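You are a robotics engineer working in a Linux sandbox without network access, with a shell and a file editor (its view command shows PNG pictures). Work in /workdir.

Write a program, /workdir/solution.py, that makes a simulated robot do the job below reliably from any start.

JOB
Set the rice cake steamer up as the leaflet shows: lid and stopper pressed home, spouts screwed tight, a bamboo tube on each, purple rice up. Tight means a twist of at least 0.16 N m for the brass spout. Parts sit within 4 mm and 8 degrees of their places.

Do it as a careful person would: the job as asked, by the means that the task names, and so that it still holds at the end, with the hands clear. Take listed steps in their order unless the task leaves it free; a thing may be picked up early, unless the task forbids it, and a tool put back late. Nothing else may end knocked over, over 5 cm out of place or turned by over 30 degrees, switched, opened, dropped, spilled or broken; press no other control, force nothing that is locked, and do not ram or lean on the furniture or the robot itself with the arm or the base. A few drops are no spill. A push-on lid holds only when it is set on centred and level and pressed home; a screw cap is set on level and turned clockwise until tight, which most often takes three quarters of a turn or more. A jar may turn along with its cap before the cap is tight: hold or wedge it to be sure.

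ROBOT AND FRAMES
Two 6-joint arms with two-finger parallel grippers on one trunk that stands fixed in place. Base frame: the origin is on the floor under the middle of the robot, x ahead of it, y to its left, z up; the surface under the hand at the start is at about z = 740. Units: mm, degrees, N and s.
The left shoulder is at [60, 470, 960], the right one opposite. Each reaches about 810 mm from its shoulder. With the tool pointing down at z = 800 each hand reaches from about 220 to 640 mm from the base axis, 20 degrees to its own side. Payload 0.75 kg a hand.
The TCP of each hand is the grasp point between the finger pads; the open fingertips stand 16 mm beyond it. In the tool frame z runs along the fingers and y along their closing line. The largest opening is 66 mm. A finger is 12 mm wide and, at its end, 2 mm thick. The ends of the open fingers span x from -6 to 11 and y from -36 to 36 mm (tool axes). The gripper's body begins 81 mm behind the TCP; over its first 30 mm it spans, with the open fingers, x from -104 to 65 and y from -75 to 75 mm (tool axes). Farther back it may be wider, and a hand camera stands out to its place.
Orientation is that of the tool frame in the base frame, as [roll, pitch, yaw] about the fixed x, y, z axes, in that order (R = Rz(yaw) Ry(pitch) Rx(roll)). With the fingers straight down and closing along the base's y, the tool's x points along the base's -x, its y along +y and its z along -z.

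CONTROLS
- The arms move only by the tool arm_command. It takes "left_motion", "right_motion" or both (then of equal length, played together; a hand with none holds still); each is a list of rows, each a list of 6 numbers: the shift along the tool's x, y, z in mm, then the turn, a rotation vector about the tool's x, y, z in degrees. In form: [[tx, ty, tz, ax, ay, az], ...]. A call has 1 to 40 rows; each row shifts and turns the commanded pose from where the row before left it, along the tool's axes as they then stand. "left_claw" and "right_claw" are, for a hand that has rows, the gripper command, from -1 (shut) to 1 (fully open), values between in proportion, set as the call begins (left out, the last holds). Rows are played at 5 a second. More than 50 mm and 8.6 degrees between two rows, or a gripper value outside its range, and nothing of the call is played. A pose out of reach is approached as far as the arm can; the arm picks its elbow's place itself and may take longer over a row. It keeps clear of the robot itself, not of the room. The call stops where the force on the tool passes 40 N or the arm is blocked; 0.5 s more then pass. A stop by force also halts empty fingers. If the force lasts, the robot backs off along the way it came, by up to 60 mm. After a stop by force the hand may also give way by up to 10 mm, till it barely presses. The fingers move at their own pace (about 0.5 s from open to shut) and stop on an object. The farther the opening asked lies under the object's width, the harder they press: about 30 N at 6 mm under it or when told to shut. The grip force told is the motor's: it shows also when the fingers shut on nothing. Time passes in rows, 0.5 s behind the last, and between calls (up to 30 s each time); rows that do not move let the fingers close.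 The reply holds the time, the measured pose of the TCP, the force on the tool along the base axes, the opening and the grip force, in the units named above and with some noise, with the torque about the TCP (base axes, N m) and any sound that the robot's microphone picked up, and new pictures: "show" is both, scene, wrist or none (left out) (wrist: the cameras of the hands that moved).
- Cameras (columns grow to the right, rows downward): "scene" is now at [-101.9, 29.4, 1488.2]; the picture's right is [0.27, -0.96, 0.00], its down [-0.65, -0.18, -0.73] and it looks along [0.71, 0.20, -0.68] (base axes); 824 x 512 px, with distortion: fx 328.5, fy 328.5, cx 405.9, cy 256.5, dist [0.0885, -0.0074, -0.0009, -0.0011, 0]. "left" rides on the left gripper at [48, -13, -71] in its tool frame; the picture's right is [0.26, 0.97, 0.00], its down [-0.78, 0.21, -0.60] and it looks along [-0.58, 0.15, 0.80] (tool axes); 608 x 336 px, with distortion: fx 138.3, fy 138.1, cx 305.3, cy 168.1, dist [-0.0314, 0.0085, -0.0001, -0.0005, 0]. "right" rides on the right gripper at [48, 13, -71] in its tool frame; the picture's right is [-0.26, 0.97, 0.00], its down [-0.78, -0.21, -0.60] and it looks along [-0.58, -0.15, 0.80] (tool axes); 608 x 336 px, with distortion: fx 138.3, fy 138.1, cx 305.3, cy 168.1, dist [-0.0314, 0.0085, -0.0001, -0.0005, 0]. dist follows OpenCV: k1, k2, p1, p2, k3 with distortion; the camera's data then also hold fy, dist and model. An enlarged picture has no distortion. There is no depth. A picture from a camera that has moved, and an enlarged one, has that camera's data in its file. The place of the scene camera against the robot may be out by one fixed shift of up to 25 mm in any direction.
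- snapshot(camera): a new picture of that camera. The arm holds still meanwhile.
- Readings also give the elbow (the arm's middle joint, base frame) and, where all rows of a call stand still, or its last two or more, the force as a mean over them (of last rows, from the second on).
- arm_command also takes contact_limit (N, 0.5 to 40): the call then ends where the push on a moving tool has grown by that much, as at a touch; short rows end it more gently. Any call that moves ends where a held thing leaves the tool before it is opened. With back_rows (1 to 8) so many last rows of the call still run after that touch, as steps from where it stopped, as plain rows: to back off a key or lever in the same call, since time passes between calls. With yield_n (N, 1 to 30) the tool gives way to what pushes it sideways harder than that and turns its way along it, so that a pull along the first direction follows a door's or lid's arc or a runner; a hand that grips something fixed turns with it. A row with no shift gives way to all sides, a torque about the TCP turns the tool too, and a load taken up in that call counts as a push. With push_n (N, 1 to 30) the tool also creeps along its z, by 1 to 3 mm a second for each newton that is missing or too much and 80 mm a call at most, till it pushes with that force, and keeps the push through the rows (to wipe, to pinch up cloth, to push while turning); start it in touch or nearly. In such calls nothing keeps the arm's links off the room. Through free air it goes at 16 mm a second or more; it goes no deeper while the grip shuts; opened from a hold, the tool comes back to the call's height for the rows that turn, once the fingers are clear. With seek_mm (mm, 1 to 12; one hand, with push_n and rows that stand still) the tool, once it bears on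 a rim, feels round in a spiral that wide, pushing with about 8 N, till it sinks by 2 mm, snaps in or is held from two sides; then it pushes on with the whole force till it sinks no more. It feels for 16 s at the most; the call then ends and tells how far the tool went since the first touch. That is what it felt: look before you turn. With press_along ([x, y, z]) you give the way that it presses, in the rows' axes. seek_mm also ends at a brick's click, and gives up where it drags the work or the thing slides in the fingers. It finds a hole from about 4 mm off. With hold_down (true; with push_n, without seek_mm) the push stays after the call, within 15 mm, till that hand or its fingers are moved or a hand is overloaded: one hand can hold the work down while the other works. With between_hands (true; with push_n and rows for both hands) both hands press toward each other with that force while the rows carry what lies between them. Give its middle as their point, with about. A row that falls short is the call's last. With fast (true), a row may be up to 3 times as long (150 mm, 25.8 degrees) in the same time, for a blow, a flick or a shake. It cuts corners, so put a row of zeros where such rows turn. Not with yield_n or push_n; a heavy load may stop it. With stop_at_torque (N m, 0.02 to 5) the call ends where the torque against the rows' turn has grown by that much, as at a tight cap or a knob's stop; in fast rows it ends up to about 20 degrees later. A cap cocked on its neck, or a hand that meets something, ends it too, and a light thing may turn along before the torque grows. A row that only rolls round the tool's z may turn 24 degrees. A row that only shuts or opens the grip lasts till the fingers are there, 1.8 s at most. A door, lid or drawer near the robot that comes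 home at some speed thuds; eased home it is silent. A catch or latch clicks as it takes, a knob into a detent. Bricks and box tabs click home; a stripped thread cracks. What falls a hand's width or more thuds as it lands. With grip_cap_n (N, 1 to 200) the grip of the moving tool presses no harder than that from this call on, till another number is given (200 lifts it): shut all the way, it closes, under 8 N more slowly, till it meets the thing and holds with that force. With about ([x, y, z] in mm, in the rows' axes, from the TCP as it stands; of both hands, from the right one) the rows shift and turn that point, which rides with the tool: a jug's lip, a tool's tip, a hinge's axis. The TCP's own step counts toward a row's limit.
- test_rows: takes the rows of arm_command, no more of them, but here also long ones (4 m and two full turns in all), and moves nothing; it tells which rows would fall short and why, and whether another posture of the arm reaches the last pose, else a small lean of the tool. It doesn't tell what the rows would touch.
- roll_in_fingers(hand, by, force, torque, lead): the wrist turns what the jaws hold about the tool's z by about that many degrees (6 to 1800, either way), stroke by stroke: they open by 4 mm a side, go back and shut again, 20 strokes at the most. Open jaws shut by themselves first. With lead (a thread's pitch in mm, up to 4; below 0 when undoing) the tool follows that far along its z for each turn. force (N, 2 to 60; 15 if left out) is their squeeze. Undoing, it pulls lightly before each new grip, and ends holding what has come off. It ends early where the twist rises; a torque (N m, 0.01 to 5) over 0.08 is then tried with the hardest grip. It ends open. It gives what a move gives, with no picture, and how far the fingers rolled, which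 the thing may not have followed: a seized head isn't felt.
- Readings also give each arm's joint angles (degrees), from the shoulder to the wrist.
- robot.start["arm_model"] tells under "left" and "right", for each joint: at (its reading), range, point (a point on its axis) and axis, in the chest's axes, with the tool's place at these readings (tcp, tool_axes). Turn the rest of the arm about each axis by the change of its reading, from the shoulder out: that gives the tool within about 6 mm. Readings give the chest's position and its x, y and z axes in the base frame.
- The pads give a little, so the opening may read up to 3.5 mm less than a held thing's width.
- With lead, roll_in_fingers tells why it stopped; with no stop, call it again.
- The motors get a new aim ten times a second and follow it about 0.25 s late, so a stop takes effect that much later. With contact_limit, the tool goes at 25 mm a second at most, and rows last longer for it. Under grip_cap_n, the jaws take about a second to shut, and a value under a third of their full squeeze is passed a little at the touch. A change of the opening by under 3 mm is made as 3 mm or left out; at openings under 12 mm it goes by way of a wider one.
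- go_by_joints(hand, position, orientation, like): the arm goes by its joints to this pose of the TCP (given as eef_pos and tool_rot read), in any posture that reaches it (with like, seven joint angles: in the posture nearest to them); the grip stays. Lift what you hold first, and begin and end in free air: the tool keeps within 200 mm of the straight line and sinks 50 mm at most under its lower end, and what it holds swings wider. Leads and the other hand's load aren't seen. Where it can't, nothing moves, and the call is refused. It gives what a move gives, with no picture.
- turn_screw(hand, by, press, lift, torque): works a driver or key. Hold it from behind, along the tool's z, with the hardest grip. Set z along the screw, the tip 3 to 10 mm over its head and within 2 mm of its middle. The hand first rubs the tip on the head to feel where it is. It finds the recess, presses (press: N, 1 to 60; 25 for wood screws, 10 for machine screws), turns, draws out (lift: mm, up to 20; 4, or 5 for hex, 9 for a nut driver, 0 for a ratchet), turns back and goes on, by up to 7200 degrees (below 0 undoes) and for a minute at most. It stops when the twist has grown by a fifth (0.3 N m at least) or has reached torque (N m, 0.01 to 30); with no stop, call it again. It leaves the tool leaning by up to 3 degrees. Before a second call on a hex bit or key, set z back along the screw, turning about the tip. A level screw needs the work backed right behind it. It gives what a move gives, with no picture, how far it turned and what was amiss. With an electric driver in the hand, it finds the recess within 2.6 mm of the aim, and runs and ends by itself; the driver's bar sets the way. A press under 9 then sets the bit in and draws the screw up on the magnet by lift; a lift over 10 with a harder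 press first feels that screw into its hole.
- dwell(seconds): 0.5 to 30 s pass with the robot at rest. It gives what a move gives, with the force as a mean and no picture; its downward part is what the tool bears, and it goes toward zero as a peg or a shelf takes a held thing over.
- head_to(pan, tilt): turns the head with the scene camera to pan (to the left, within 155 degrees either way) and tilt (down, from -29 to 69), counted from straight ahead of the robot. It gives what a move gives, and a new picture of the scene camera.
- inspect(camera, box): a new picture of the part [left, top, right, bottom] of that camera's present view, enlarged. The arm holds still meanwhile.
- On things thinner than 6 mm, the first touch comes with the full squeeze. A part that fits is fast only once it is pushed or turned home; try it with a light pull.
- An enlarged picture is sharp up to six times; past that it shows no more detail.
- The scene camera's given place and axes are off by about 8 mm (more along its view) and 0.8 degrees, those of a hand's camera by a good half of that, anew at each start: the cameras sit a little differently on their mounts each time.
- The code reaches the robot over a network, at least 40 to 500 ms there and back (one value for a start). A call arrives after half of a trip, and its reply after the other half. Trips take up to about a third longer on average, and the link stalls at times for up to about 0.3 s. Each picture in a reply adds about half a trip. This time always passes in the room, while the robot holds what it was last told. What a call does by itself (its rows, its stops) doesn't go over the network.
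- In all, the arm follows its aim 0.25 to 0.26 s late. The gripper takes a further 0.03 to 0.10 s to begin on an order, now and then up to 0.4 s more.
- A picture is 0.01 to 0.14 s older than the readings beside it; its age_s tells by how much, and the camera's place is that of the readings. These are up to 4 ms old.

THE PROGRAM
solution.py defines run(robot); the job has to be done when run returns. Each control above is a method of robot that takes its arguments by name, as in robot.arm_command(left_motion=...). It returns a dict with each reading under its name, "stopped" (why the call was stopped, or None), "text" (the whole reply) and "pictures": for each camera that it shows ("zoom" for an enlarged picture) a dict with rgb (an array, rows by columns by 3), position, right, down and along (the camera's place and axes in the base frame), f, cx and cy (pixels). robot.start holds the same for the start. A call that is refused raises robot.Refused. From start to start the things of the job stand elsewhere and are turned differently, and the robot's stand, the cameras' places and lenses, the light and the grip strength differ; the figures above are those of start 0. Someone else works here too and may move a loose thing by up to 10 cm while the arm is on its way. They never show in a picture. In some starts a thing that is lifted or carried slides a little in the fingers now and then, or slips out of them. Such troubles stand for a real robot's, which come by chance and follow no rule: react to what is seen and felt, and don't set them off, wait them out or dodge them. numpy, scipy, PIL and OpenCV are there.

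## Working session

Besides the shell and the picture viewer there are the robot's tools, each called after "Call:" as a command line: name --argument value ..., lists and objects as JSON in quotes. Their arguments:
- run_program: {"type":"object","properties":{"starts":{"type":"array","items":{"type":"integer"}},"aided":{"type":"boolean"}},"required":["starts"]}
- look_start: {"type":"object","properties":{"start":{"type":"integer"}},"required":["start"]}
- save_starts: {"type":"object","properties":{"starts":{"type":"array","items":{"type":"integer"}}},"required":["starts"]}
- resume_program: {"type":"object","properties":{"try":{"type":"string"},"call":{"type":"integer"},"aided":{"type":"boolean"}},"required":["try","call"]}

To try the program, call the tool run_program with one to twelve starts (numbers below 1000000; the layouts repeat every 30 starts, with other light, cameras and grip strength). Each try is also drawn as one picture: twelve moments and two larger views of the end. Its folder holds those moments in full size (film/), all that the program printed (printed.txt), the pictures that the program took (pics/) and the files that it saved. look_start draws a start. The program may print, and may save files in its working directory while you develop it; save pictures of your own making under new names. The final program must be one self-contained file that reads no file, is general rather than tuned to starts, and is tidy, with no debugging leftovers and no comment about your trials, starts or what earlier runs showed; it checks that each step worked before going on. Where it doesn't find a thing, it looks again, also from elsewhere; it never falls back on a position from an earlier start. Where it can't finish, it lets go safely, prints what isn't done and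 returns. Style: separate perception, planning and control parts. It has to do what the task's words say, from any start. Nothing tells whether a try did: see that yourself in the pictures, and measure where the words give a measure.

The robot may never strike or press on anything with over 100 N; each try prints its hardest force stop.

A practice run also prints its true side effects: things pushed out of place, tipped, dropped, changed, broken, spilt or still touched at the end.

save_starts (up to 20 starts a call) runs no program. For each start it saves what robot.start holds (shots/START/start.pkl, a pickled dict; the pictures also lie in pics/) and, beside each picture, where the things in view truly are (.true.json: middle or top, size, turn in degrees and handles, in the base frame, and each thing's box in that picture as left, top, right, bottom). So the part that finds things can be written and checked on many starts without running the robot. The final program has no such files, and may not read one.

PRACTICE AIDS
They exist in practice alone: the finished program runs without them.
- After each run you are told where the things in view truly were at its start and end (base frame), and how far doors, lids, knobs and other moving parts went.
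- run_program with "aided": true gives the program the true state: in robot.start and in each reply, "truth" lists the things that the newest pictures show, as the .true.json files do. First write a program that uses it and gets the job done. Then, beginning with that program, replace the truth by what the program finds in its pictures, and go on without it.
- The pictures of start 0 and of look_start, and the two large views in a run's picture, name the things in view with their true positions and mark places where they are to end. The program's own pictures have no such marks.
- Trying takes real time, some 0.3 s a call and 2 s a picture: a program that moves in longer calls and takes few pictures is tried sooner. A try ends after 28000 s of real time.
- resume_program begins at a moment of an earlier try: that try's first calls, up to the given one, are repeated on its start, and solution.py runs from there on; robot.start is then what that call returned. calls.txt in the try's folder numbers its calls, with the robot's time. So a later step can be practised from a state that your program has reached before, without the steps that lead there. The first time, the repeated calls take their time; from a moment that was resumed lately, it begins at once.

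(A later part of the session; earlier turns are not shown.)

```bash
cd /workdir; ls; wc -l src/* dev/*; cat dev/build.sh dev/guard.py
```

```text
__pycache__
dev
pics
runs
shots
solution.py
src
start0
viz
   109 src/10_geometry.py
   324 src/20_models.py
   198 src/30_belief.py
   183 src/32_edges.py
    56 src/34_finding.py
   177 src/36_world.py
   139 src/40_planning.py
   134 src/50_control.py
    58 src/55_skills.py
    34 dev/a1.py
    33 dev/a2.py
    18 dev/a3.py
    10 dev/a4.py
    70 dev/a5.py
    19 dev/a6.py
    18 dev/a7.py
    14 dev/a8.py
    16 dev/a9.py
    15 dev/base.py
     5 dev/build.sh
    26 dev/c1.py
   356 dev/cal.pkl
    41 dev/d1.py
    75 dev/dv.py
    16 dev/e1.py
    49 dev/e2.py
    36 dev/e3.py
    23 dev/e4.py
     3 dev/guard.py
    51 dev/kin.py
     2 dev/mk.sh
    15 dev/mont.py
    41 dev/off.py
    65 dev/rig.py
    21 dev/shapes.py
    25 dev/t1.py
    10 dev/t2.py
    27 dev/t3.py
     7 dev/t4.py
    37 dev/t6.py
    12 dev/t7.py
    82 dev/tools.py
   123 dev/vis.py
  2773 total
#!/bin/bash
# build.sh [dev files...]: with arguments, a development build with watchdog and logging
cd /workdir
if [ $# -eq 0 ]; then cat src/*.py > solution.py; else cat dev/guard.py src/*.py dev/tools.py $(for f in "$@"; do echo dev/$f; done) > solution.py; fi
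python3 -m py_compile solution.py && echo built
import signal as _sig
def _late(*a): raise SystemExit('development watchdog: real-time budget used up')
_sig.signal(_sig.SIGALRM,_late); _sig.alarm(600)
```

```bash
cd /workdir; cat src/10_geometry.py src/20_models.py
```

```text
"""Sets up the rice cake steamer: lid, three spouts, stopper, three bamboo tubes.

The file has six parts: geometry, the models of the robot and of the things,
perception, planning, control, and the job itself. Units are mm, degrees, N and s;
a pose is a 4 x 4 matrix, and most helpers also take whole arrays of them.
"""
import cv2
import numpy as np
from scipy.linalg import block_diag
from scipy.spatial import ConvexHull
from scipy.spatial.transform import Rotation


class Setback(Exception):
    """A step did not work; the caller may look again and repeat it."""


# ======================================================================== geometry

UP = np.array([0.0, 0.0, 1.0])


def turn(axis, degrees):
    a = np.radians(np.asarray(degrees, float))
    T = np.zeros(a.shape + (4, 4)) + np.eye(4)
    i, j = (axis + 1) % 3, (axis + 2) % 3
    T[..., i, i] = T[..., j, j] = np.cos(a)
    T[..., j, i], T[..., i, j] = np.sin(a), -np.sin(a)
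    return T


def rx(degrees):
    return turn(0, degrees)


def ry(degrees):
    return turn(1, degrees)


def rz(degrees):
    return turn(2, degrees)


def shift(x=0.0, y=0.0, z=0.0):
    p = np.stack(np.broadcast_arrays(x, y, z), -1)
    T = np.zeros(p.shape[:-1] + (4, 4)) + np.eye(4)
    T[..., :3, 3] = p
    return T


def inv(T):
    return np.linalg.inv(T)


def apply(T, points):
    return np.asarray(points, float) @ np.swapaxes(T[..., :3, :3], -1, -2) + T[..., None, :3, 3]


def norm(v):
    return np.linalg.norm(v, axis=-1)


def unit(v):
    return v / (norm(v)[..., None] + 1e-12)


def wrap(degrees, period=360.0):
    return (degrees + period / 2) % period - period / 2


def bearing(v):
    return np.degrees(np.arctan2(v[..., 1], v[..., 0]))


def lean(T):
    """Angle between a pose's z axis and the vertical."""
    return np.degrees(np.arccos(np.clip(T[..., 2, 2], -1, 1)))


def from_step(step):
    """Pose of a shift followed by a rotation vector."""
    T = shift(*step[:3])
    T[:3, :3] = Rotation.from_rotvec(np.array(step[3:], float), degrees=True).as_matrix()
    return T


def to_step(T):
    return np.r_[T[:3, 3], Rotation.from_matrix(T[:3, :3]).as_rotvec(degrees=True)]


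def cross_matrix(v):
    return np.cross(np.eye(3), v)


def adjoint(T):
    """Rewrites a small step along a pose's own axes as a step of the parent frame."""
    R = T[:3, :3]
    return np.block([[R, np.radians(cross_matrix(T[:3, 3]) @ R)], [np.zeros((3, 3)), R]])


def between(A, B, count):
    """Poses on the straight way from A (left out) to B."""
    step = to_step(inv(A) @ B)
    return np.array([A @ from_step(step * (i + 1) / count) for i in range(count)])


def combinations(*values):
    return [grid.ravel() for grid in np.meshgrid(*values, indexing="ij")]


# ===================================================================== robot model

SIDES = {"left": 1.0, "right": -1.0}
UPPER_ARM, FOREARM, HAND = np.array([60.0, 0.0, 300.0]), 300.0, 199.8
JOINT_AXES = (2, 1, 1, 2, 1, 2)
# Working ranges. The elbow and the wrist stay bent, away from their singular postures.
JOINT_RANGE = np.array([[-120, 120], [-70, 68], [26, 155], [-170, 170], [14, 122], [-173, 173]], float)
FULL_GAP = 66.0


def shoulder(side):
    return np.array([60.0, 470.0 * SIDES[side], 960.0])


def joint_frames(side, q):
    """The frames of the six joints, and last that of the tool."""
    q = np.asarray(q, float)
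    links = [shift(*shoulder(side)), shift(), shift(*UPPER_ARM), shift(z=FOREARM), shift(), shift()]
    frames, T = [], np.eye(4)
    for j, link in enumerate(links):
        T = T @ link @ turn(JOINT_AXES[j], q[..., j])
        frames.append(T)
    return frames + [T @ shift(z=HAND)]


def tool_pose(side, q):
    return joint_frames(side, q)[-1]


def solve_joints(side, T):
    """Joint angles for a tool pose; out of reach, the elbow comes out straight."""
    wrist = T[..., :3, 3] - HAND * T[..., :3, 2] - shoulder(side)
    upper, knee = norm(UPPER_ARM), np.arctan2(UPPER_ARM[0], UPPER_ARM[2])
    bend = np.arccos(np.clip((norm(wrist) ** 2 - upper ** 2 - FOREARM ** 2) / (2 * upper * FOREARM), -1, 1))
    q0 = bearing(wrist)
    q1 = np.degrees(np.arctan2(norm(wrist[..., :2]), wrist[..., 2]) - knee
                    - np.arctan2(FOREARM * np.sin(bend), upper + FOREARM * np.cos(bend)))
    q2 = np.degrees(bend + knee)
    M = ry(-q1 - q2) @ rz(-q0) @ T
    return np.stack([q0, q1, q2, bearing(M[..., :3, 2]), lean(M), bearing(M[..., 2, :3] * [-1, 1, 1])], -1)


def joint_room(q):
    """Degrees left to the nearest end of a joint's working range."""
    return np.minimum(q - JOINT_RANGE[:, 0], JOINT_RANGE[:, 1] - q).min(-1)


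def joint_torques(frames, point, force):
    """What each joint has to give (N m) for a force (N) at a point."""
    return np.array([np.cross(point - T[:3, 3], force) @ T[:3, axis] / 1000
                     for T, axis in zip(frames, JOINT_AXES)])


def gravity_torques(side, q):
    frames = joint_frames(side, q)
    links = [(1, 0.7 * UPPER_ARM, 0.8), (2, [0, 0, 165], 0.75), (5, [-10, 0, 75], 0.8)]
    return sum(joint_torques(frames, apply(frames[j], [centre])[0], -9.81 * mass * UP) * (np.arange(6) <= j)
               for j, centre, mass in links)


def finger_corners(gap, sign):
    """Corners of one finger in the tool frame."""
    sections = [(16, -2.5, 9, 2.5), (-45, -13, 26, 22), (-81, -18, 32, 30)]
    return np.array([[x, sign * (gap / 2 + y), z]
                     for z, x0, x1, thick in sections for x in (x0, x1) for y in (0, thick)])


def finger_edges(gap):
    """The fingers' edges that stand out in the hand's own camera."""
    edges = []
    for sign in (1, -1):
        y = gap / 2
        back, front, outer = [-1.6, y + 0.12, 16], [8.3, y + 0.12, 16], [8.3, y + 2.02, 16]
        edges += [np.array(edge) * [1, sign, 1] for edge in
                  ([back, [-23.4, y + 6.3, -45]], [back, front], [outer, [16.63, y + 19.58, -24.6]])]
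    return np.array(edges)


def palm_balls(side):
    """Balls (x, y, z, radius) in the tool frame that cover the gripper's body and cameras."""
    rail = [[x, y, -95, 18] for x in (-16, 16) for y in (-60, -36, -12, 12, 36, 60)]
    motor = [[0, 0, z, 38] for z in (-130, -165, -200)]
    spare_camera = [[-80, 0, -103, 29], [-78, 0, -125, 27], [-50, 0, -128, 16]]
    camera = [[55, -14 * SIDES[side], -78, 14], [40, -11 * SIDES[side], -92, 9]]
    return np.array(rail + motor + spare_camera + camera, float)


def finger_balls(gap):
    rows = [(14, (-3, 2.5, 8), 2), (7, (-2.5, 3, 9), 3.2), (-2, (-2, 10), 4.6), (-13, (-2, 11), 6.5),
            (-27, (-1, 13), 9), (-45, (-1, 16), 12), (-66, (-2, 18), 15)]
    return np.array([[x, sign * (gap / 2 + r), z, r] for z, xs, r in rows for x in xs for sign in (1, -1)])


def limb_balls(frames):
    """Centres of balls along the upper arm and the forearm, and their radii."""
    upper = apply(frames[1], [[0, 0, z] for z in (0, 75, 150, 225, 290)])
    lower = apply(frames[2], [[0, 0, z] for z in (0, 50, 100, 150, 200, 250)])
    return np.concatenate([upper, lower], -2), np.array([55, 40, 40, 40, 45, 50, 40, 32, 32, 42, 46.0])


# ==================================================================== thing models

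TABLE = 740.0


class Lathe:
    """A solid of revolution: its profile (radius, height) and the circles that show as edges."""

    def __init__(self, profile, rings=(), at=(0, 0)):
        self.at, self.rings = np.array([*at, 0.0]), rings
        profile = np.array(profile, float)
        self.bands = [(*a, *b) for a, b in zip(profile[:-1], profile[1:]) if b[1] > a[1]]

    def outline(self, eye, step):
        """Points on the edges seen from the eye, and the edges' directions there."""
        eye, pieces = eye - self.at, [np.zeros((0, 6))]
        for r, z in self.rings:
            a = np.linspace(0, 2 * np.pi, int(np.clip(2 * np.pi * r / step, 12, 160)), endpoint=False)
            pieces.append(np.c_[r * np.cos(a), r * np.sin(a), z + 0 * a, -np.sin(a), np.cos(a), 0 * a])
        for r0, z0, r1, z1 in self.bands:
            count = int(min(np.hypot(r1 - r0, z1 - z0) / step, 40))
            cosine = (r0 + (r1 - r0) * (eye[2] - z0) / (z1 - z0)) / (norm(eye[:2]) + 1e-9)
            if count == 0 or abs(cosine) > 0.98:
                continue
            for a in bearing(eye) + np.degrees(np.arccos(cosine)) * np.array([1, -1]):
                pieces.append(line_points(*apply(rz(a), [[r0, 0, z0], [r1, 0, z1]]), count))
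        return np.vstack(pieces) + [*self.at, 0, 0, 0]

    def hides(self, points, eye, grow):
        p, d = points - self.at, eye - points
        d[:, 2] += 1e-6 * (np.abs(d[:, 2]) < 1e-7)
        hidden = np.zeros(len(p), bool)
        for r0, z0, r1, z1 in self.bands:
            ta, tb = (z0 - p[:, 2]) / d[:, 2], (z1 - p[:, 2]) / d[:, 2]
            first, last = np.maximum(np.minimum(ta, tb), 0.7 / norm(d)), np.minimum(np.maximum(ta, tb), 1)
            slope = (r1 - r0) / (z1 - z0)
            r, dr = r0 + grow + slope * (p[:, 2] - z0), slope * d[:, 2]
            a = (d[:, :2] ** 2).sum(1) - dr ** 2
            b = (p[:, :2] * d[:, :2]).sum(1) - r * dr
            c = (p[:, :2] ** 2).sum(1) - r ** 2
            nearest = np.clip(-b / np.where(np.abs(a) < 1e-9, 1e-9, a), first, last)
            hidden |= (first < last) & (np.min([t * (a * t + 2 * b) + c for t in (first, last, nearest)], 0) < 0)
        return hidden

    def distance(self, points):
        radius, z = norm(points[..., :2] - self.at[:2]), points[..., 2]
        return np.min([box_distance(radius - max(r0, r1), np.maximum(z0 - z, z - z1))
                       for r0, z0, r1, z1 in self.bands], 0)

    def balls(self):
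        out = []
        for r0, z0, r1, z1 in self.bands:
            r = max(r0, r1)
            size = min(r, max((z1 - z0) / 2, 3), 20)
            around = apply(rz(np.linspace(0, 360, int(2 + 6 * (r - size) / max(size, 7)))[1:]), [[r - size, 0, 0]])
            heights = np.linspace(min(z0 + size, z1), max(z1 - size, z0), 1 + int((z1 - z0) / size / 1.2))
            out += [[*(p[0] + self.at + z * UP), size] for p in around for z in heights]
        return out


class Rod:
    """A round bar between two points; with no radius, a bare edge."""

    def __init__(self, a, b, radius=0.0):
        self.a, self.b, self.radius = np.array(a, float), np.array(b, float), radius

    def outline(self, eye, step):
        count = int(np.clip(norm(self.b - self.a) / step, 3, 30))
        aside = self.radius * unit(np.cross(self.b - self.a, eye - self.a))
        return np.vstack([line_points(self.a + s * aside, self.b + s * aside, count)
                          for s in ((1, -1) if self.radius else (0,))])

    def hides(self, points, eye, grow):
        return np.zeros(len(points), bool)

    def distance(self, points):
        d = self.b - self.a
        along = np.clip((points - self.a) @ d / (d @ d), 0, 1)
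        return norm(points - self.a - along[..., None] * d) - self.radius

    def balls(self):
        return [[*p, self.radius] for p in np.linspace(self.a, self.b, 4)]


class Block:
    """A box along the axes of its thing."""

    def __init__(self, low, high):
        self.low, self.high = np.array(low, float), np.array(high, float)

    def outline(self, eye, step):
        return np.zeros((0, 6))

    def hides(self, points, eye, grow):
        return np.zeros(len(points), bool)

    def distance(self, points):
        return box_distance(*np.moveaxis(np.maximum(self.low - points, points - self.high), -1, 0))


class TrayWall(Block):
    """One wall of a tray; its edge against the table is the top or, seen from outside, the foot."""

    def __init__(self, outward, reach, half_length):
        self.frame, self.reach, self.half_length = rz(outward), reach, half_length
        corners = apply(self.frame, [[reach - 6, -half_length, 0], [reach, half_length, 14]])
        super().__init__(corners.min(0), corners.max(0))

    def outline(self, eye, step):
        z = 2 if eye @ self.frame[:3, 0] > self.reach + 20 else 14
        ends = apply(self.frame, [[self.reach, s * (self.half_length - 20), z] for s in (1, -1)])
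        return line_points(*ends, int(np.clip(self.half_length / step, 6, 40)))


class Board:
    """A board that leans back along x on a stand; the middle of its lower edge is the origin."""

    def __init__(self, width, length, tilt, depth):
        self.frame, self.half_width, self.length, self.depth = ry(tilt), width / 2, length, depth

    def outline(self, eye, step):
        w, h = self.half_width, self.length
        ends = apply(self.frame, [[0, -w, 0], [0, w, 0], [0, w, h], [0, -w, h], [0, -w, 0]])
        return np.vstack([line_points(a, b, 25) for a, b in zip(ends, ends[1:])])

    def hides(self, points, eye, grow):
        return apply(inv(self.frame), points)[:, 0] > 5 + np.maximum(np.abs(points[:, 1]) - self.half_width, 0) * 9

    def distance(self, points):
        local = apply(inv(self.frame), points)
        return box_distance(np.maximum(-local[..., 0], points[..., 0] - self.depth),
                            np.abs(local[..., 1]) - self.half_width, local[..., 2] - self.length)


def line_points(a, b, count):
    t = (np.arange(count)[:, None] + 0.5) / count
    return np.c_[a + t * (b - a), np.tile(unit(b - a), (count, 1))]


def box_distance(*overshoots):
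    over = np.array(overshoots)
    return np.sqrt((np.maximum(over, 0) ** 2).sum(0)) + np.minimum(over.max(0), 0)


class Kind:
    """A kind of thing. Its origin is the middle of its foot when it stands upright.

    paints names its colours, and probes are points that show one of them from any side;
    turns are the headings that look different, lying is the lean of its axis and the
    height of its middle when it lies on its side, and pitch is the step of a search."""

    def __init__(self, name, height, radius, pieces, paints=(), probes=(), turns=(0,), lying=None, pitch=3.0):
        self.name, self.height, self.radius, self.pieces = name, height, radius, pieces
        self.paints, self.probes, self.turns, self.lying, self.pitch = paints, probes, turns, lying, pitch
        self.size = np.hypot(height / 2, radius)

    def resting(self, headings, tilt, level):
        """Poses with the middle at a level over the origin."""
        return shift(z=level) @ rz(headings) @ ry(tilt) @ shift(z=-self.height / 2)

    def rests(self):
        """The ways in which it may rest on a level floor."""
        if self.lying is None:
            return rz(self.turns)
        return np.vstack([rz(self.turns), self.resting([0], 180, self.height / 2),
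                          self.resting(np.arange(0, 360, 15), *self.lying)])

    def distance(self, points):
        return np.min([piece.distance(points) for piece in self.pieces], 0)

    def balls(self):
        return np.array([ball for piece in self.pieces for ball in piece.balls()])


def boiler_handles():
    path = [(76, 25.5, 86), (105, 18.5, 86), (105, -18.5, 86), (76, -25.5, 86)]
    return [Rod(*apply(rz(a), path[i:i + 2]), 4.0) for a in (0, 180) for i in range(3)]


def tray_pieces():
    walls = [TrayWall(90 * i, *sizes) for i, sizes in enumerate([(120, 135), (135, 120)] * 2)]
    return walls + [Block((-120, -135, 0), (120, 135, TRAY_FLOOR))]


def on_axis(*heights):
    return np.outer(heights, UP)


TRAY_FLOOR = 4.0
TRAY_PROBES = np.array(combinations([-105, -50, 50, 105], [-120, -60, 60, 120], [TRAY_FLOOR])).T
LID_TOP, LID_SEAT, STUD_TOP = 12.0, 96.0, 22.4
STUDS = [55.2 * rz(90 + a)[:2, 0] for a in (0, 120, 240)]
PEGS = [(x, 60) for x in (-70, 0, 70)]
NUT_TOP, CORK_PLUG = 12.0, 12.0

BOILER = Kind("boiler", 105, 78, [
    Lathe([(75, 0), (78.3, 3), (78.3, 105.5)], [(78.3, 105.5), (75.8, 105.5), (76.4, 0), (79.2, 30), (79.2, 63.5)]),
    *boiler_handles()], turns=np.arange(0, 180, 6), pitch=6)
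LID = Kind("lid", 40, 81, [
    Lathe([(73, 0), (73, 9.5), (81, 9.5), (81, 12), (13.7, 12), (13.7, 40)],
          [(81, 12), (81, 9.5), (13.7, 12), (13.7, 40), (9, 39.5)]),
    *[Lathe([(6.6, 12), (6.6, 20.5), (5, 22.4)], [(3.8, 22.4), (6.6, 12)], at) for at in STUDS]],
    turns=np.arange(0, 120, 4), pitch=6)
CORK = Kind("stopper", 29, 14, [
    Lathe([(8, 0), (9.2, 12), (13.6, 12), (14, 14), (14, 25), (11, 29)], [(11, 29), (14, 25), (13.6, 12), (8, 0)])],
    ["cork"], on_axis(10, 14, 18, 22, 26), lying=(90, 14))
SPOUT = Kind("spout", 40, 15, [
    Lathe([(15, 0), (15, 12), (10.6, 12), (10.6, 31.5), (7.6, 40)],
          [(15, 0), (15, 12), (10.6, 12), (7.6, 40), (5.6, 40)])],
    ["brass", "gleam"], on_axis(2, 8, 14, 20, 26, 32), lying=(102, 13))
TUBE = Kind("tube", 150, 18.3, [
    Lathe([(16.5, 0), (16.5, 42), (18.3, 43), (18.3, 116.5), (16.5, 117.5), (16.5, 150)],
          [(16.5, 0), (18.3, 42), (16.5, 117.5), (16.5, 150), (12, 150)])],
    ["sleeve", "bamboo", "rice"], on_axis(*range(3, 150, 16)), lying=(90, 18.3), pitch=4)
BLUE_TRAY = Kind("blue tray", 14, 180, tray_pieces(), ["blue"], TRAY_PROBES, np.arange(-180, 0, 5), pitch=8)
GREEN_TRAY = Kind("green tray", 22, 180, tray_pieces() + [Lathe([(10.5, 4), (10.5, 22)], at=at) for at in PEGS],
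                  ["green"], TRAY_PROBES, np.arange(-180, 0, 5), pitch=8)
LEAFLET = Kind("leaflet", 260, 290, [Board(420, 300, 30, 195)], turns=np.arange(-21, 22, 3), pitch=9)

# Colours as the logarithms of red over green and green over blue, and their spreads.
PAINTS = {"cork": (0.62, 0.26, 0.13, 0.11), "sleeve": (0.78, 0.0, 0.2, 0.12), "bamboo": (0.14, 0.52, 0.1, 0.16),
          "rice": (0.39, -0.53, 0.2, 0.2), "brass": (0.18, 1.6, 0.17, 0.45), "gleam": (0.25, 1.0, 0.15, 0.2),
          "blue": (-0.28, -0.4, 0.13, 0.15), "green": (-0.39, 0.3, 0.14, 0.15)}
```

```bash
cd /workdir; cat src/30_belief.py src/32_edges.py src/34_finding.py
```

```text
# ====================================================================== perception
# Every pose (things, cameras, the arms' true postures) is a frame in one tree, and
# one Kalman filter holds the errors of them all. Each picture in which known edges
# are found therefore corrects the things and the robot's calibration alike.

class Belief:
    def __init__(self):
        self.cov, self.owners = np.zeros((0, 0)), []

    def add(self, owner, sigma):
        first = len(self.cov)
        self.cov = np.pad(self.cov, (0, len(sigma)))
        index = slice(first, len(self.cov))
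        self.cov[index, index] = np.diag(np.square(sigma))
        self.owners.append(owner)
        return index

    def fade(self, index, keep, cov):
        """Keeps a share of what is known about some errors and adds new doubt."""
        self.cov[index, :] *= keep
        self.cov[:, index] *= keep
        self.cov[index, index] += cov

    def update(self, G, noise, information, pull):
        """Takes in a measurement of G @ errors + noise, given in information form."""
        spread = G @ self.cov @ G.T + noise
        gain = self.cov @ G.T @ inv(np.eye(len(G)) + information @ spread)
        self.cov -= gain @ information @ G @ self.cov
        self.cov = (self.cov + self.cov.T) / 2
        step = gain @ pull
        for owner in self.owners:
            owner.correct(step[owner.index])


class Frame:
    """A pose relative to a parent frame, with doubt along and about its own axes."""

    def __init__(self, belief, T, sigma, parent=None):
        self.belief, self.T, self.parent = belief, T, parent
        self.index = belief.add(self, sigma)

    @property
    def pose(self):
        return self.T if self.parent is None else self.parent.pose @ self.T

    def correct(self, step):
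        self.T = self.T @ from_step(step)

    def jacobian(self):
        """How each error of the belief moves this frame."""
        J = np.zeros((6, len(self.belief.cov))) if self.parent is None else self.parent.jacobian()
        J[:, self.index] += adjoint(self.pose)
        return J


class Posture:
    """Where the joints truly put the hand: the readings, plus offsets and sag under gravity."""

    def __init__(self, belief, side):
        self.belief, self.side, self.q = belief, side, np.zeros(6)
        self.errors = np.zeros(15)      # place of the shoulder, joint offsets, sag per N m
        self.index = belief.add(self, [4, 4, 4, 1.5, 1.5, 1.5, 3, 3, 4, 0, 0.1, 0.2, 0.8, 0.8, 0.8])

    def deviation(self, q):
        return self.errors[3:9] + self.errors[9:] * gravity_torques(self.side, q)

    @property
    def base(self):
        return shift(*self.errors[:3])

    @property
    def pose(self):
        return self.base @ tool_pose(self.side, self.q + self.deviation(self.q))

    def correct(self, step):
        self.errors = self.errors + step

    def jacobian(self):
        frames = joint_frames(self.side, self.q + self.deviation(self.q))
        joints = np.array([adjoint(self.base @ T)[:, 3 + axis] for T, axis in zip(frames, JOINT_AXES)]).T
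        J = np.zeros((6, len(self.belief.cov)))
        J[:, self.index] = np.c_[np.eye(6, 3), joints, joints * gravity_torques(self.side, self.q)]
        return J


class Hand:
    """What is known of one arm and its gripper."""
    SLACK = np.array([0.6, 0.6, 0.6, 0.15, 0.15, 0.2])      # what no calibration explains

    def __init__(self, belief, side, start):
        self.belief, self.side, self.gap, self.held = belief, side, FULL_GAP, None
        self.posture = Posture(belief, side)
        self.tool = Frame(belief, np.eye(4), self.SLACK, self.posture)
        mount = inv(read_pose(start, side)) @ camera_pose(start["pictures"][side])
        mount[:3, 3] = [48, -12.7 * SIDES[side], -70.8]
        self.camera = Frame(belief, mount, [3.5, 3.5, 4.5, 0.4, 0.4, 0.4], self.tool)
        self.fingers = Thing(belief, None, np.eye(4), np.zeros(6), self.tool)
        self.note(read_pose(start, side), FULL_GAP)

    @property
    def pose(self):
        return self.tool.pose

    @property
    def joints(self):
        """The true joint angles."""
        return self.posture.q + self.posture.deviation(self.posture.q)

    def note(self, reading, gap):
        q = solve_joints(self.side, reading)
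        keep = np.exp(-norm(q - self.posture.q) / 30)
        self.belief.fade(self.tool.index, keep, np.diag((1 - keep ** 2) * self.SLACK ** 2))
        self.tool.T = from_step(keep * to_step(self.tool.T))
        self.posture.q, self.gap = q, gap
        self.fingers.kind = Kind("fingers", 0, 30, [Rod(*edge) for edge in finger_edges(gap)])

    def joints_for(self, T):
        """True joint angles that bring the tool to a pose."""
        return solve_joints(self.side, inv(self.posture.base) @ T @ inv(self.tool.T))

    def pose_at(self, joints):
        return self.posture.base @ tool_pose(self.side, joints) @ self.tool.T

    def balls(self, joints, gap=None, limbs=True):
        """Centres and radii of balls that cover the arm, with the fingers if a gap is given."""
        local = palm_balls(self.side) if gap is None else np.vstack([palm_balls(self.side), finger_balls(gap)])
        frames = [self.posture.base @ T for T in joint_frames(self.side, joints)]
        centres, radii = apply(frames[-1] @ self.tool.T, local[:, :3]), local[:, 3]
        if not limbs:
            return centres, radii
        limb_centres, limb_radii = limb_balls(frames)
        return np.concatenate([centres, limb_centres], -2), np.r_[radii, limb_radii]

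    def hides(self, points, eye, grow=1.0):
        centres, radii = self.balls(self.joints)
        d, c = (eye - points)[:, None], centres - points[:, None]
        along = np.clip((c * d).sum(-1) / (d * d).sum(-1), 0, 1)
        hidden = ((norm(c - along[..., None] * d) < radii + grow) & (norm(centres - eye) > radii + 20)).any(1)
        local, eye = apply(inv(self.pose), points), apply(inv(self.pose), [eye])[0]
        for sign in (1, -1):
            faces = ConvexHull(finger_corners(self.gap, sign)).equations
            outside, rate = local @ faces[:, :3].T + faces[:, 3] - grow, (eye - local) @ faces[:, :3].T
            t = -outside / np.where(np.abs(rate) < 1e-9, 1e-9, rate)
            hidden |= np.where(rate < 0, t, 0).max(1) < np.where(rate < 0, 1, t).min(1)
        return hidden


class Thing(Frame):
    def __init__(self, belief, kind, T, sigma, parent=None):
        super().__init__(belief, T, sigma, parent)
        self.kind, self.fitted = kind, False

    @property
    def middle(self):
        return apply(self.pose, [[0, 0, self.kind.height / 2]])[0]

    @property
    def upright(self):
        return lean(self.pose) < 20

    def doubt(self, sigma, axes, keep=1.0):
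        """Adds doubt along and about other axes, turning about the origin of those."""
        A = adjoint(inv(self.pose) @ axes)
        self.belief.fade(self.index, keep, A @ np.diag(np.square(sigma)) @ A.T)

    def put(self, T, sigma, axes=None):
        """Forgets the old pose. The new one is doubted along the base axes unless others are given."""
        self.parent, self.T = None, T
        self.doubt(sigma, shift(*self.middle) if axes is None else axes, keep=0.0)

    def attach(self, parent):
        """From now on the thing rides with another frame, or with none."""
        pose, before = self.pose, self.jacobian()
        self.parent, self.T = parent, pose if parent is None else inv(parent.pose) @ pose
        change = np.eye(len(self.belief.cov))
        change[self.index] += adjoint(inv(pose)) @ (before - self.jacobian())
        self.belief.cov = change @ self.belief.cov @ change.T

    def hides(self, points, eye, grow=1.0):
        local = apply(inv(self.pose), np.vstack([points, eye]))
        return np.any([piece.hides(local[:-1], local[-1], grow) for piece in self.kind.pieces], 0)

    def distance(self, points):
        return self.kind.distance(apply(inv(self.pose), points))


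def read_pose(reply, side):
    roll, pitch, yaw = reply[side + "_tool_rot"]
    return shift(*reply[side + "_eef_pos"]) @ rz(yaw) @ ry(pitch) @ rx(roll)


def camera_pose(picture):
    T = shift(*picture["position"])
    U, _, V = np.linalg.svd(np.array([picture[axis] for axis in ("right", "down", "along")], float).T)
    T[:3, :3] = U @ V
    return T


class View:
    """A picture together with the frame of its camera."""
    DIRECTIONS, WHITE = 8, np.float32([0.07, 0.13])

    def __init__(self, picture, frame):
        self.frame, self.rgb, self.chroma = frame, picture["rgb"], None
        self.size = np.array(self.rgb.shape[1::-1])
        self.focus = np.array([picture["f"], picture.get("fy", picture["f"])])
        self.centre, self.distortion = np.array([picture["cx"], picture["cy"]]), picture.get("dist")
        self.tones = cv2.GaussianBlur(np.log(self.rgb.astype(np.float32) + 12), (0, 0), 0.9)

    @property
    def eye(self):
        return self.frame.pose[:3, 3]

    def lens(self, points):
        n = points[..., :2] / np.maximum(points[..., 2:], 1e-3)
        if self.distortion is not None:
            k1, k2, p1, p2, k3 = self.distortion
            x, y = n[..., 0], n[..., 1]
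            r2 = np.minimum(x * x + y * y, 9)
            gain = 1 + r2 * (k1 + r2 * (k2 + r2 * k3))
            n = np.stack([x * gain + 2 * p1 * x * y + p2 * (r2 + 2 * x * x),
                          y * gain + p1 * (r2 + 2 * y * y) + 2 * p2 * x * y], -1)
        return n * self.focus + self.centre

    def project(self, points):
        return self.lens(apply(inv(self.frame.pose), points))

    def shows(self, pixels, border=3):
        return np.all((pixels > border) & (pixels < self.size - 1 - border), -1)

    def at(self, image, points):
        """Values of an image where some points show; zero outside the picture."""
        seen = apply(inv(self.frame.pose), points)
        pixels = self.lens(seen)
        index = np.clip(np.round(pixels), 0, self.size - 1).astype(int)
        return image[index[..., 1], index[..., 0]] * (self.shows(pixels, 0) & (seen[..., 2] > 10))

    def paint(self, names):
        """How well each pixel has one of some colours, from 0 to 1."""
        if self.chroma is None:
            tones = np.log(cv2.GaussianBlur(self.rgb, (0, 0), 1.0).astype(np.float32) + 4)
            self.chroma = tones[..., :2] - tones[..., 1:]
            greys = self.chroma[(norm(self.chroma - self.WHITE) < 0.2) & (tones[..., 1] > 4)]
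            self.chroma -= np.median(np.vstack([greys, self.WHITE]), 0)
        misses = [((self.chroma - paint[:2]) / paint[2:]) ** 2 for paint in np.float32([PAINTS[n] for n in names])]
        return np.exp(-0.5 * np.min([miss[..., 0] + miss[..., 1] for miss in misses], 0))

    def edges(self, pixels, normals, reach):
        """The strongest edges along each normal: their offsets in pixels, and weights from 0 to 1."""
        steps = np.arange(-reach - 1.5, reach + 1.6, 0.5)
        line = pixels[:, None] + steps[:, None] * normals[:, None]
        tones = sum(cv2.remap(self.tones, (line + k * normals[:, None, ::-1] * [1, -1]).astype(np.float32), None,
                              cv2.INTER_CUBIC, borderMode=cv2.BORDER_REPLICATE) for k in (-1.5, 0, 1.5)) / 3
        slope = norm(tones[:, 2:] - tones[:, :-2])
        before, at, after = slope[:, :-2], slope[:, 1:-1], slope[:, 2:]
        peaks = np.where((at > before) & (at >= after), at, 0)
        offsets = steps[2:-2] + 0.25 * (before - after) / np.minimum(before - 2 * at + after, -1e-9)
        best = np.argsort(-peaks, 1)[:, :4]
        peaks, offsets = np.take_along_axis(peaks, best, 1), np.take_along_axis(offsets, best, 1)
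        return np.where(peaks > 0, offsets, 0), peaks ** 2 / (peaks ** 2 + 0.07 ** 2)

    def edge_maps(self, blur):
        """For each direction of the normal, how clearly an edge runs near each pixel."""
        tones = cv2.GaussianBlur(self.tones, (0, 0), 0.8)
        gx, gy = (cv2.Sobel(tones, -1, *order) / 8 for order in ((1, 0), (0, 1)))
        xx, xy, yy = (gx * gx).sum(2), (gx * gy).sum(2), (gy * gy).sum(2)
        direction, power = np.arctan2(2 * xy, xx - yy) / 2, xx + yy
        strength = power / (power + np.float32(0.04 ** 2))
        maps = [strength * np.cos(direction - np.float32(np.pi * k / self.DIRECTIONS)) ** 6
                for k in range(self.DIRECTIONS)]
        return np.array([cv2.GaussianBlur(m, (0, 0), blur) - 0.6 * cv2.GaussianBlur(m, (0, 0), 3 * blur + 3)
                         for m in maps])

    def edge_support(self, maps, pixels, normals):
        """Mean of the edge maps along outlines; pixels may hold many outlines."""
        which = np.round(bearing(normals) / 180 * self.DIRECTIONS).astype(int) % self.DIRECTIONS
        at = np.clip(np.round(pixels), 0, self.size - 1).astype(int)
        return (maps[which, at[..., 1], at[..., 0]] * self.shows(pixels, 1)).mean(-1)


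class Outline:
    """The edges of a kind of thing at some pose, as far as a view can show them."""

    def __init__(self, view, kind, T, blockers=(), spacing=4):
        eye = apply(inv(T), [view.eye])[0]
        edge = np.vstack([piece.outline(eye, spacing * norm(eye) / view.focus[0]) for piece in kind.pieces])
        edge = edge[~np.any([piece.hides(edge[:, :3], eye, -0.05) for piece in kind.pieces], 0)]
        whole, seen = len(edge), apply(inv(view.frame.pose) @ T, edge[:, :3])
        edge = edge[view.shows(view.lens(seen)) & (seen[:, 2] > 10)]
        for blocker in blockers:
            edge = edge[~blocker.hides(apply(T, edge[:, :3]), view.eye)]
        self.view, self.points, self.directions = view, edge[:, :3], edge[:, 3:]
        self.share = len(edge) / max(whole, 1)

    def __len__(self):
        return len(self.points)

    def at(self, T):
        """Pixels, normals, and how the pixels follow a small step of the thing."""
        seen = inv(self.view.frame.pose) @ T
        pixels = self.view.lens(apply(seen, self.points))
        by_shift = np.stack([self.view.lens(apply(seen, self.points + 0.05 * axis)) - pixels
                             for axis in np.eye(3)], -1) / 0.05
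        by_turn = np.radians(np.cross(self.points[:, None], by_shift))
        along = unit(np.einsum("nij,nj->ni", by_shift, self.directions))
        return pixels, along[:, ::-1] * [-1, 1], np.concatenate([by_shift, by_turn], -1)


class Match:
    """Fits the outlines of some things to a view, within their joint doubt."""
    SEARCH_SIZE = 5000

    def __init__(self, view, kinds, poses, spread, blockers):
        self.view, self.kinds, self.poses, self.spread, self.blockers = view, kinds, poses, spread, blockers
        self.precision = inv(spread + 1e-6 * np.eye(len(spread)))
        self.steps = np.zeros(len(spread))
        self.trace()
        scale = self.search()
        for scale in np.geomspace(scale, 0.8, 4):
            self.trace()
            self.refine(scale)
        self.refine(0.8)

    def pose(self, i):
        return self.poses[i] @ from_step(self.steps[6 * i:6 * i + 6])

    def trace(self):
        self.outlines = [Outline(self.view, kind, self.pose(i), self.blockers[i])
                         for i, kind in enumerate(self.kinds)]

    def linearise(self):
        parts = [outline.at(self.pose(i)) for i, outline in enumerate(self.outlines)]
        owner = np.repeat(np.arange(len(parts)), [len(outline) for outline in self.outlines])
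        pixels, normals, own = (np.concatenate(column) for column in zip(*parts))
        flow = np.zeros((len(owner), 2, len(parts), 6))
        flow[np.arange(len(owner)), :, owner] = own
        return pixels, normals, flow.reshape(len(owner), 2, len(self.steps)), owner

    def search(self):
        """Tries a grid over the ways in which the doubt moves the outlines most; gives the error left."""
        pixels, normals, flow, _ = self.linearise()
        if len(pixels) < 10:
            return 1.0
        some = np.linspace(0, len(pixels) - 1, min(len(pixels), 200)).astype(int)
        pixels, normals, flow = pixels[some], normals[some], flow[some]
        root = np.linalg.cholesky(self.spread + 1e-6 * np.eye(len(self.spread)))
        _, sizes, modes = np.linalg.svd(np.einsum("ni,nij->nj", normals, flow) @ root / np.sqrt(len(pixels)), False)
        if sizes[0] < 1.5:
            return 2.0
        for pitch in np.geomspace(1.2, 40, 40):
            halves = np.round(3 * sizes / pitch - 0.3).astype(int)[:6]
            if np.prod(2 * halves + 1) <= self.SEARCH_SIZE:
                break
        draws = np.array(combinations(*[np.arange(-h, h + 1) * pitch / (s + 1e-9) for h, s in zip(halves, sizes)])).T
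        steps = draws @ modes[:len(halves)] @ root.T
        support = self.view.edge_support(self.view.edge_maps(0.8 * pitch),
                                         pixels + np.einsum("nij,kj->kni", flow, steps), normals)
        self.steps = steps[np.argmax(support - 0.012 * support.max() * (draws ** 2).sum(1))]
        return max(2.0, 1.2 * pitch)

    def refine(self, scale):
        pixels, normals, flow, owner = self.linearise()
        count = len(self.kinds)
        self.information, self.pull = np.zeros((6 * count, 6 * count)), np.zeros(6 * count)
        self.scores = np.zeros(count)
        if len(pixels) == 0:
            return
        offsets, weights = self.view.edges(pixels, normals, int(2.5 * scale + 1))
        J = np.einsum("ni,nij->nj", normals, flow)
        offsets, steps = offsets + (J @ self.steps)[:, None], self.steps
        for _ in range(8):
            near = weights * np.exp(-0.5 * ((offsets - (J @ steps)[:, None]) / scale) ** 2)
            trust = 1 / (near.sum(1) + 0.15) / (4 * scale ** 2)
            self.information = J.T @ (J * (trust * near.sum(1))[:, None])
            self.pull = J.T @ (trust * (near * offsets).sum(1))
            steps = np.linalg.solve(self.information + self.precision, self.pull)
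        self.steps = steps
        hits = (weights * np.exp(-0.5 * (offsets - (J @ steps)[:, None]) ** 2)).max(1)
        self.scores = np.bincount(owner, hits, count) / np.maximum(np.bincount(owner, None, count), 1)



def floor_grid(pitch, low=(150, -620), high=(800, 620)):
    return np.array(combinations(*[np.arange(a, b, pitch) for a, b in zip(low, high)])).T


def propose(view, kind, spots, rests, count=6):
    """Likely poses of a kind of thing in a view, the best first. Each of the ways of
    resting is tried at each of the spots, by colour and then by the edges of its outline."""
    spots = spots[view.at(np.ones(view.size[::-1]), spots + kind.height / 3 * UP) > 0]
    if len(spots) == 0:
        return []
    per_mm = view.focus[0] / np.median(norm(spots - view.eye))
    colours = colour_scores(view, kind, spots, rests, per_mm) if kind.paints else np.ones((len(rests), len(spots)))
    maps, found = view.edge_maps(max(0.5 * kind.pitch * per_mm, 1.0)), []
    cells = np.floor(spots[:, :2] / (40 + kind.radius)) @ [1000, 1]
    for rest, colour in zip(rests, colours):
        for cell in np.unique(cells[colour > 0.3]):
            chosen = np.flatnonzero((cells == cell) & (colour > 0.3))
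            chosen = chosen[colour[chosen] > 0.7 * colour[chosen].max()]
            anchor = shift(*spots[chosen].mean(0)) @ rest
            outline = Outline(view, kind, anchor, spacing=max(4, kind.size * per_mm / 8))
            if len(outline) >= 12:
                points = apply(rest, outline.points) + spots[chosen, None]
                support = view.edge_support(maps, view.project(points), outline.at(anchor)[1])
                scores = support * outline.share ** 0.5 * (0.5 + colour[chosen])
                found.append((scores.max(), shift(*spots[chosen[scores.argmax()]]) @ rest))
    poses, marks = [], on_axis(0, kind.height) + [0.3 * kind.radius * (len(kind.turns) > 1), 0, 0]
    for _, T in sorted(found, key=lambda entry: -entry[0]):
        if len(poses) < count and all(norm(apply(T, marks) - apply(other, marks)).max() > 12 for other in poses):
            poses.append(T)
    return poses


def colour_scores(view, kind, spots, rests, per_mm):
    """For each rest and spot, the share of the thing that would have its proper colour."""
    paint, reach = view.paint(kind.paints), 1 + int(kind.radius * per_mm)
    nearby = cv2.dilate(cv2.blur(view.paint(kind.paints[:1]), (5, 5)), np.ones((reach, reach)))
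    scores, likely = np.zeros((len(rests), len(spots))), {}
    for rest, score in zip(rests, scores):
        level = round(apply(rest, on_axis(kind.height / 2))[0, 2])
        if level not in likely:
            likely[level] = view.at(nearby, spots + level * UP) > 0.4
        score[likely[level]] = view.at(paint, apply(rest, kind.probes) + spots[likely[level], None]).mean(1)
    return scores


def colour_fits(view, kind, T, blockers):
    """Whether a thing at that pose shows its proper colours, as far as it shows at all."""
    if not kind.paints:
        return True
    points = apply(T, kind.probes)
    points = points[view.shows(view.project(points))]
    for blocker in blockers:
        points = points[~blocker.hides(points, view.eye)]
    return len(points) < 2 or view.at(view.paint(kind.paints), points).mean() > 0.25
```

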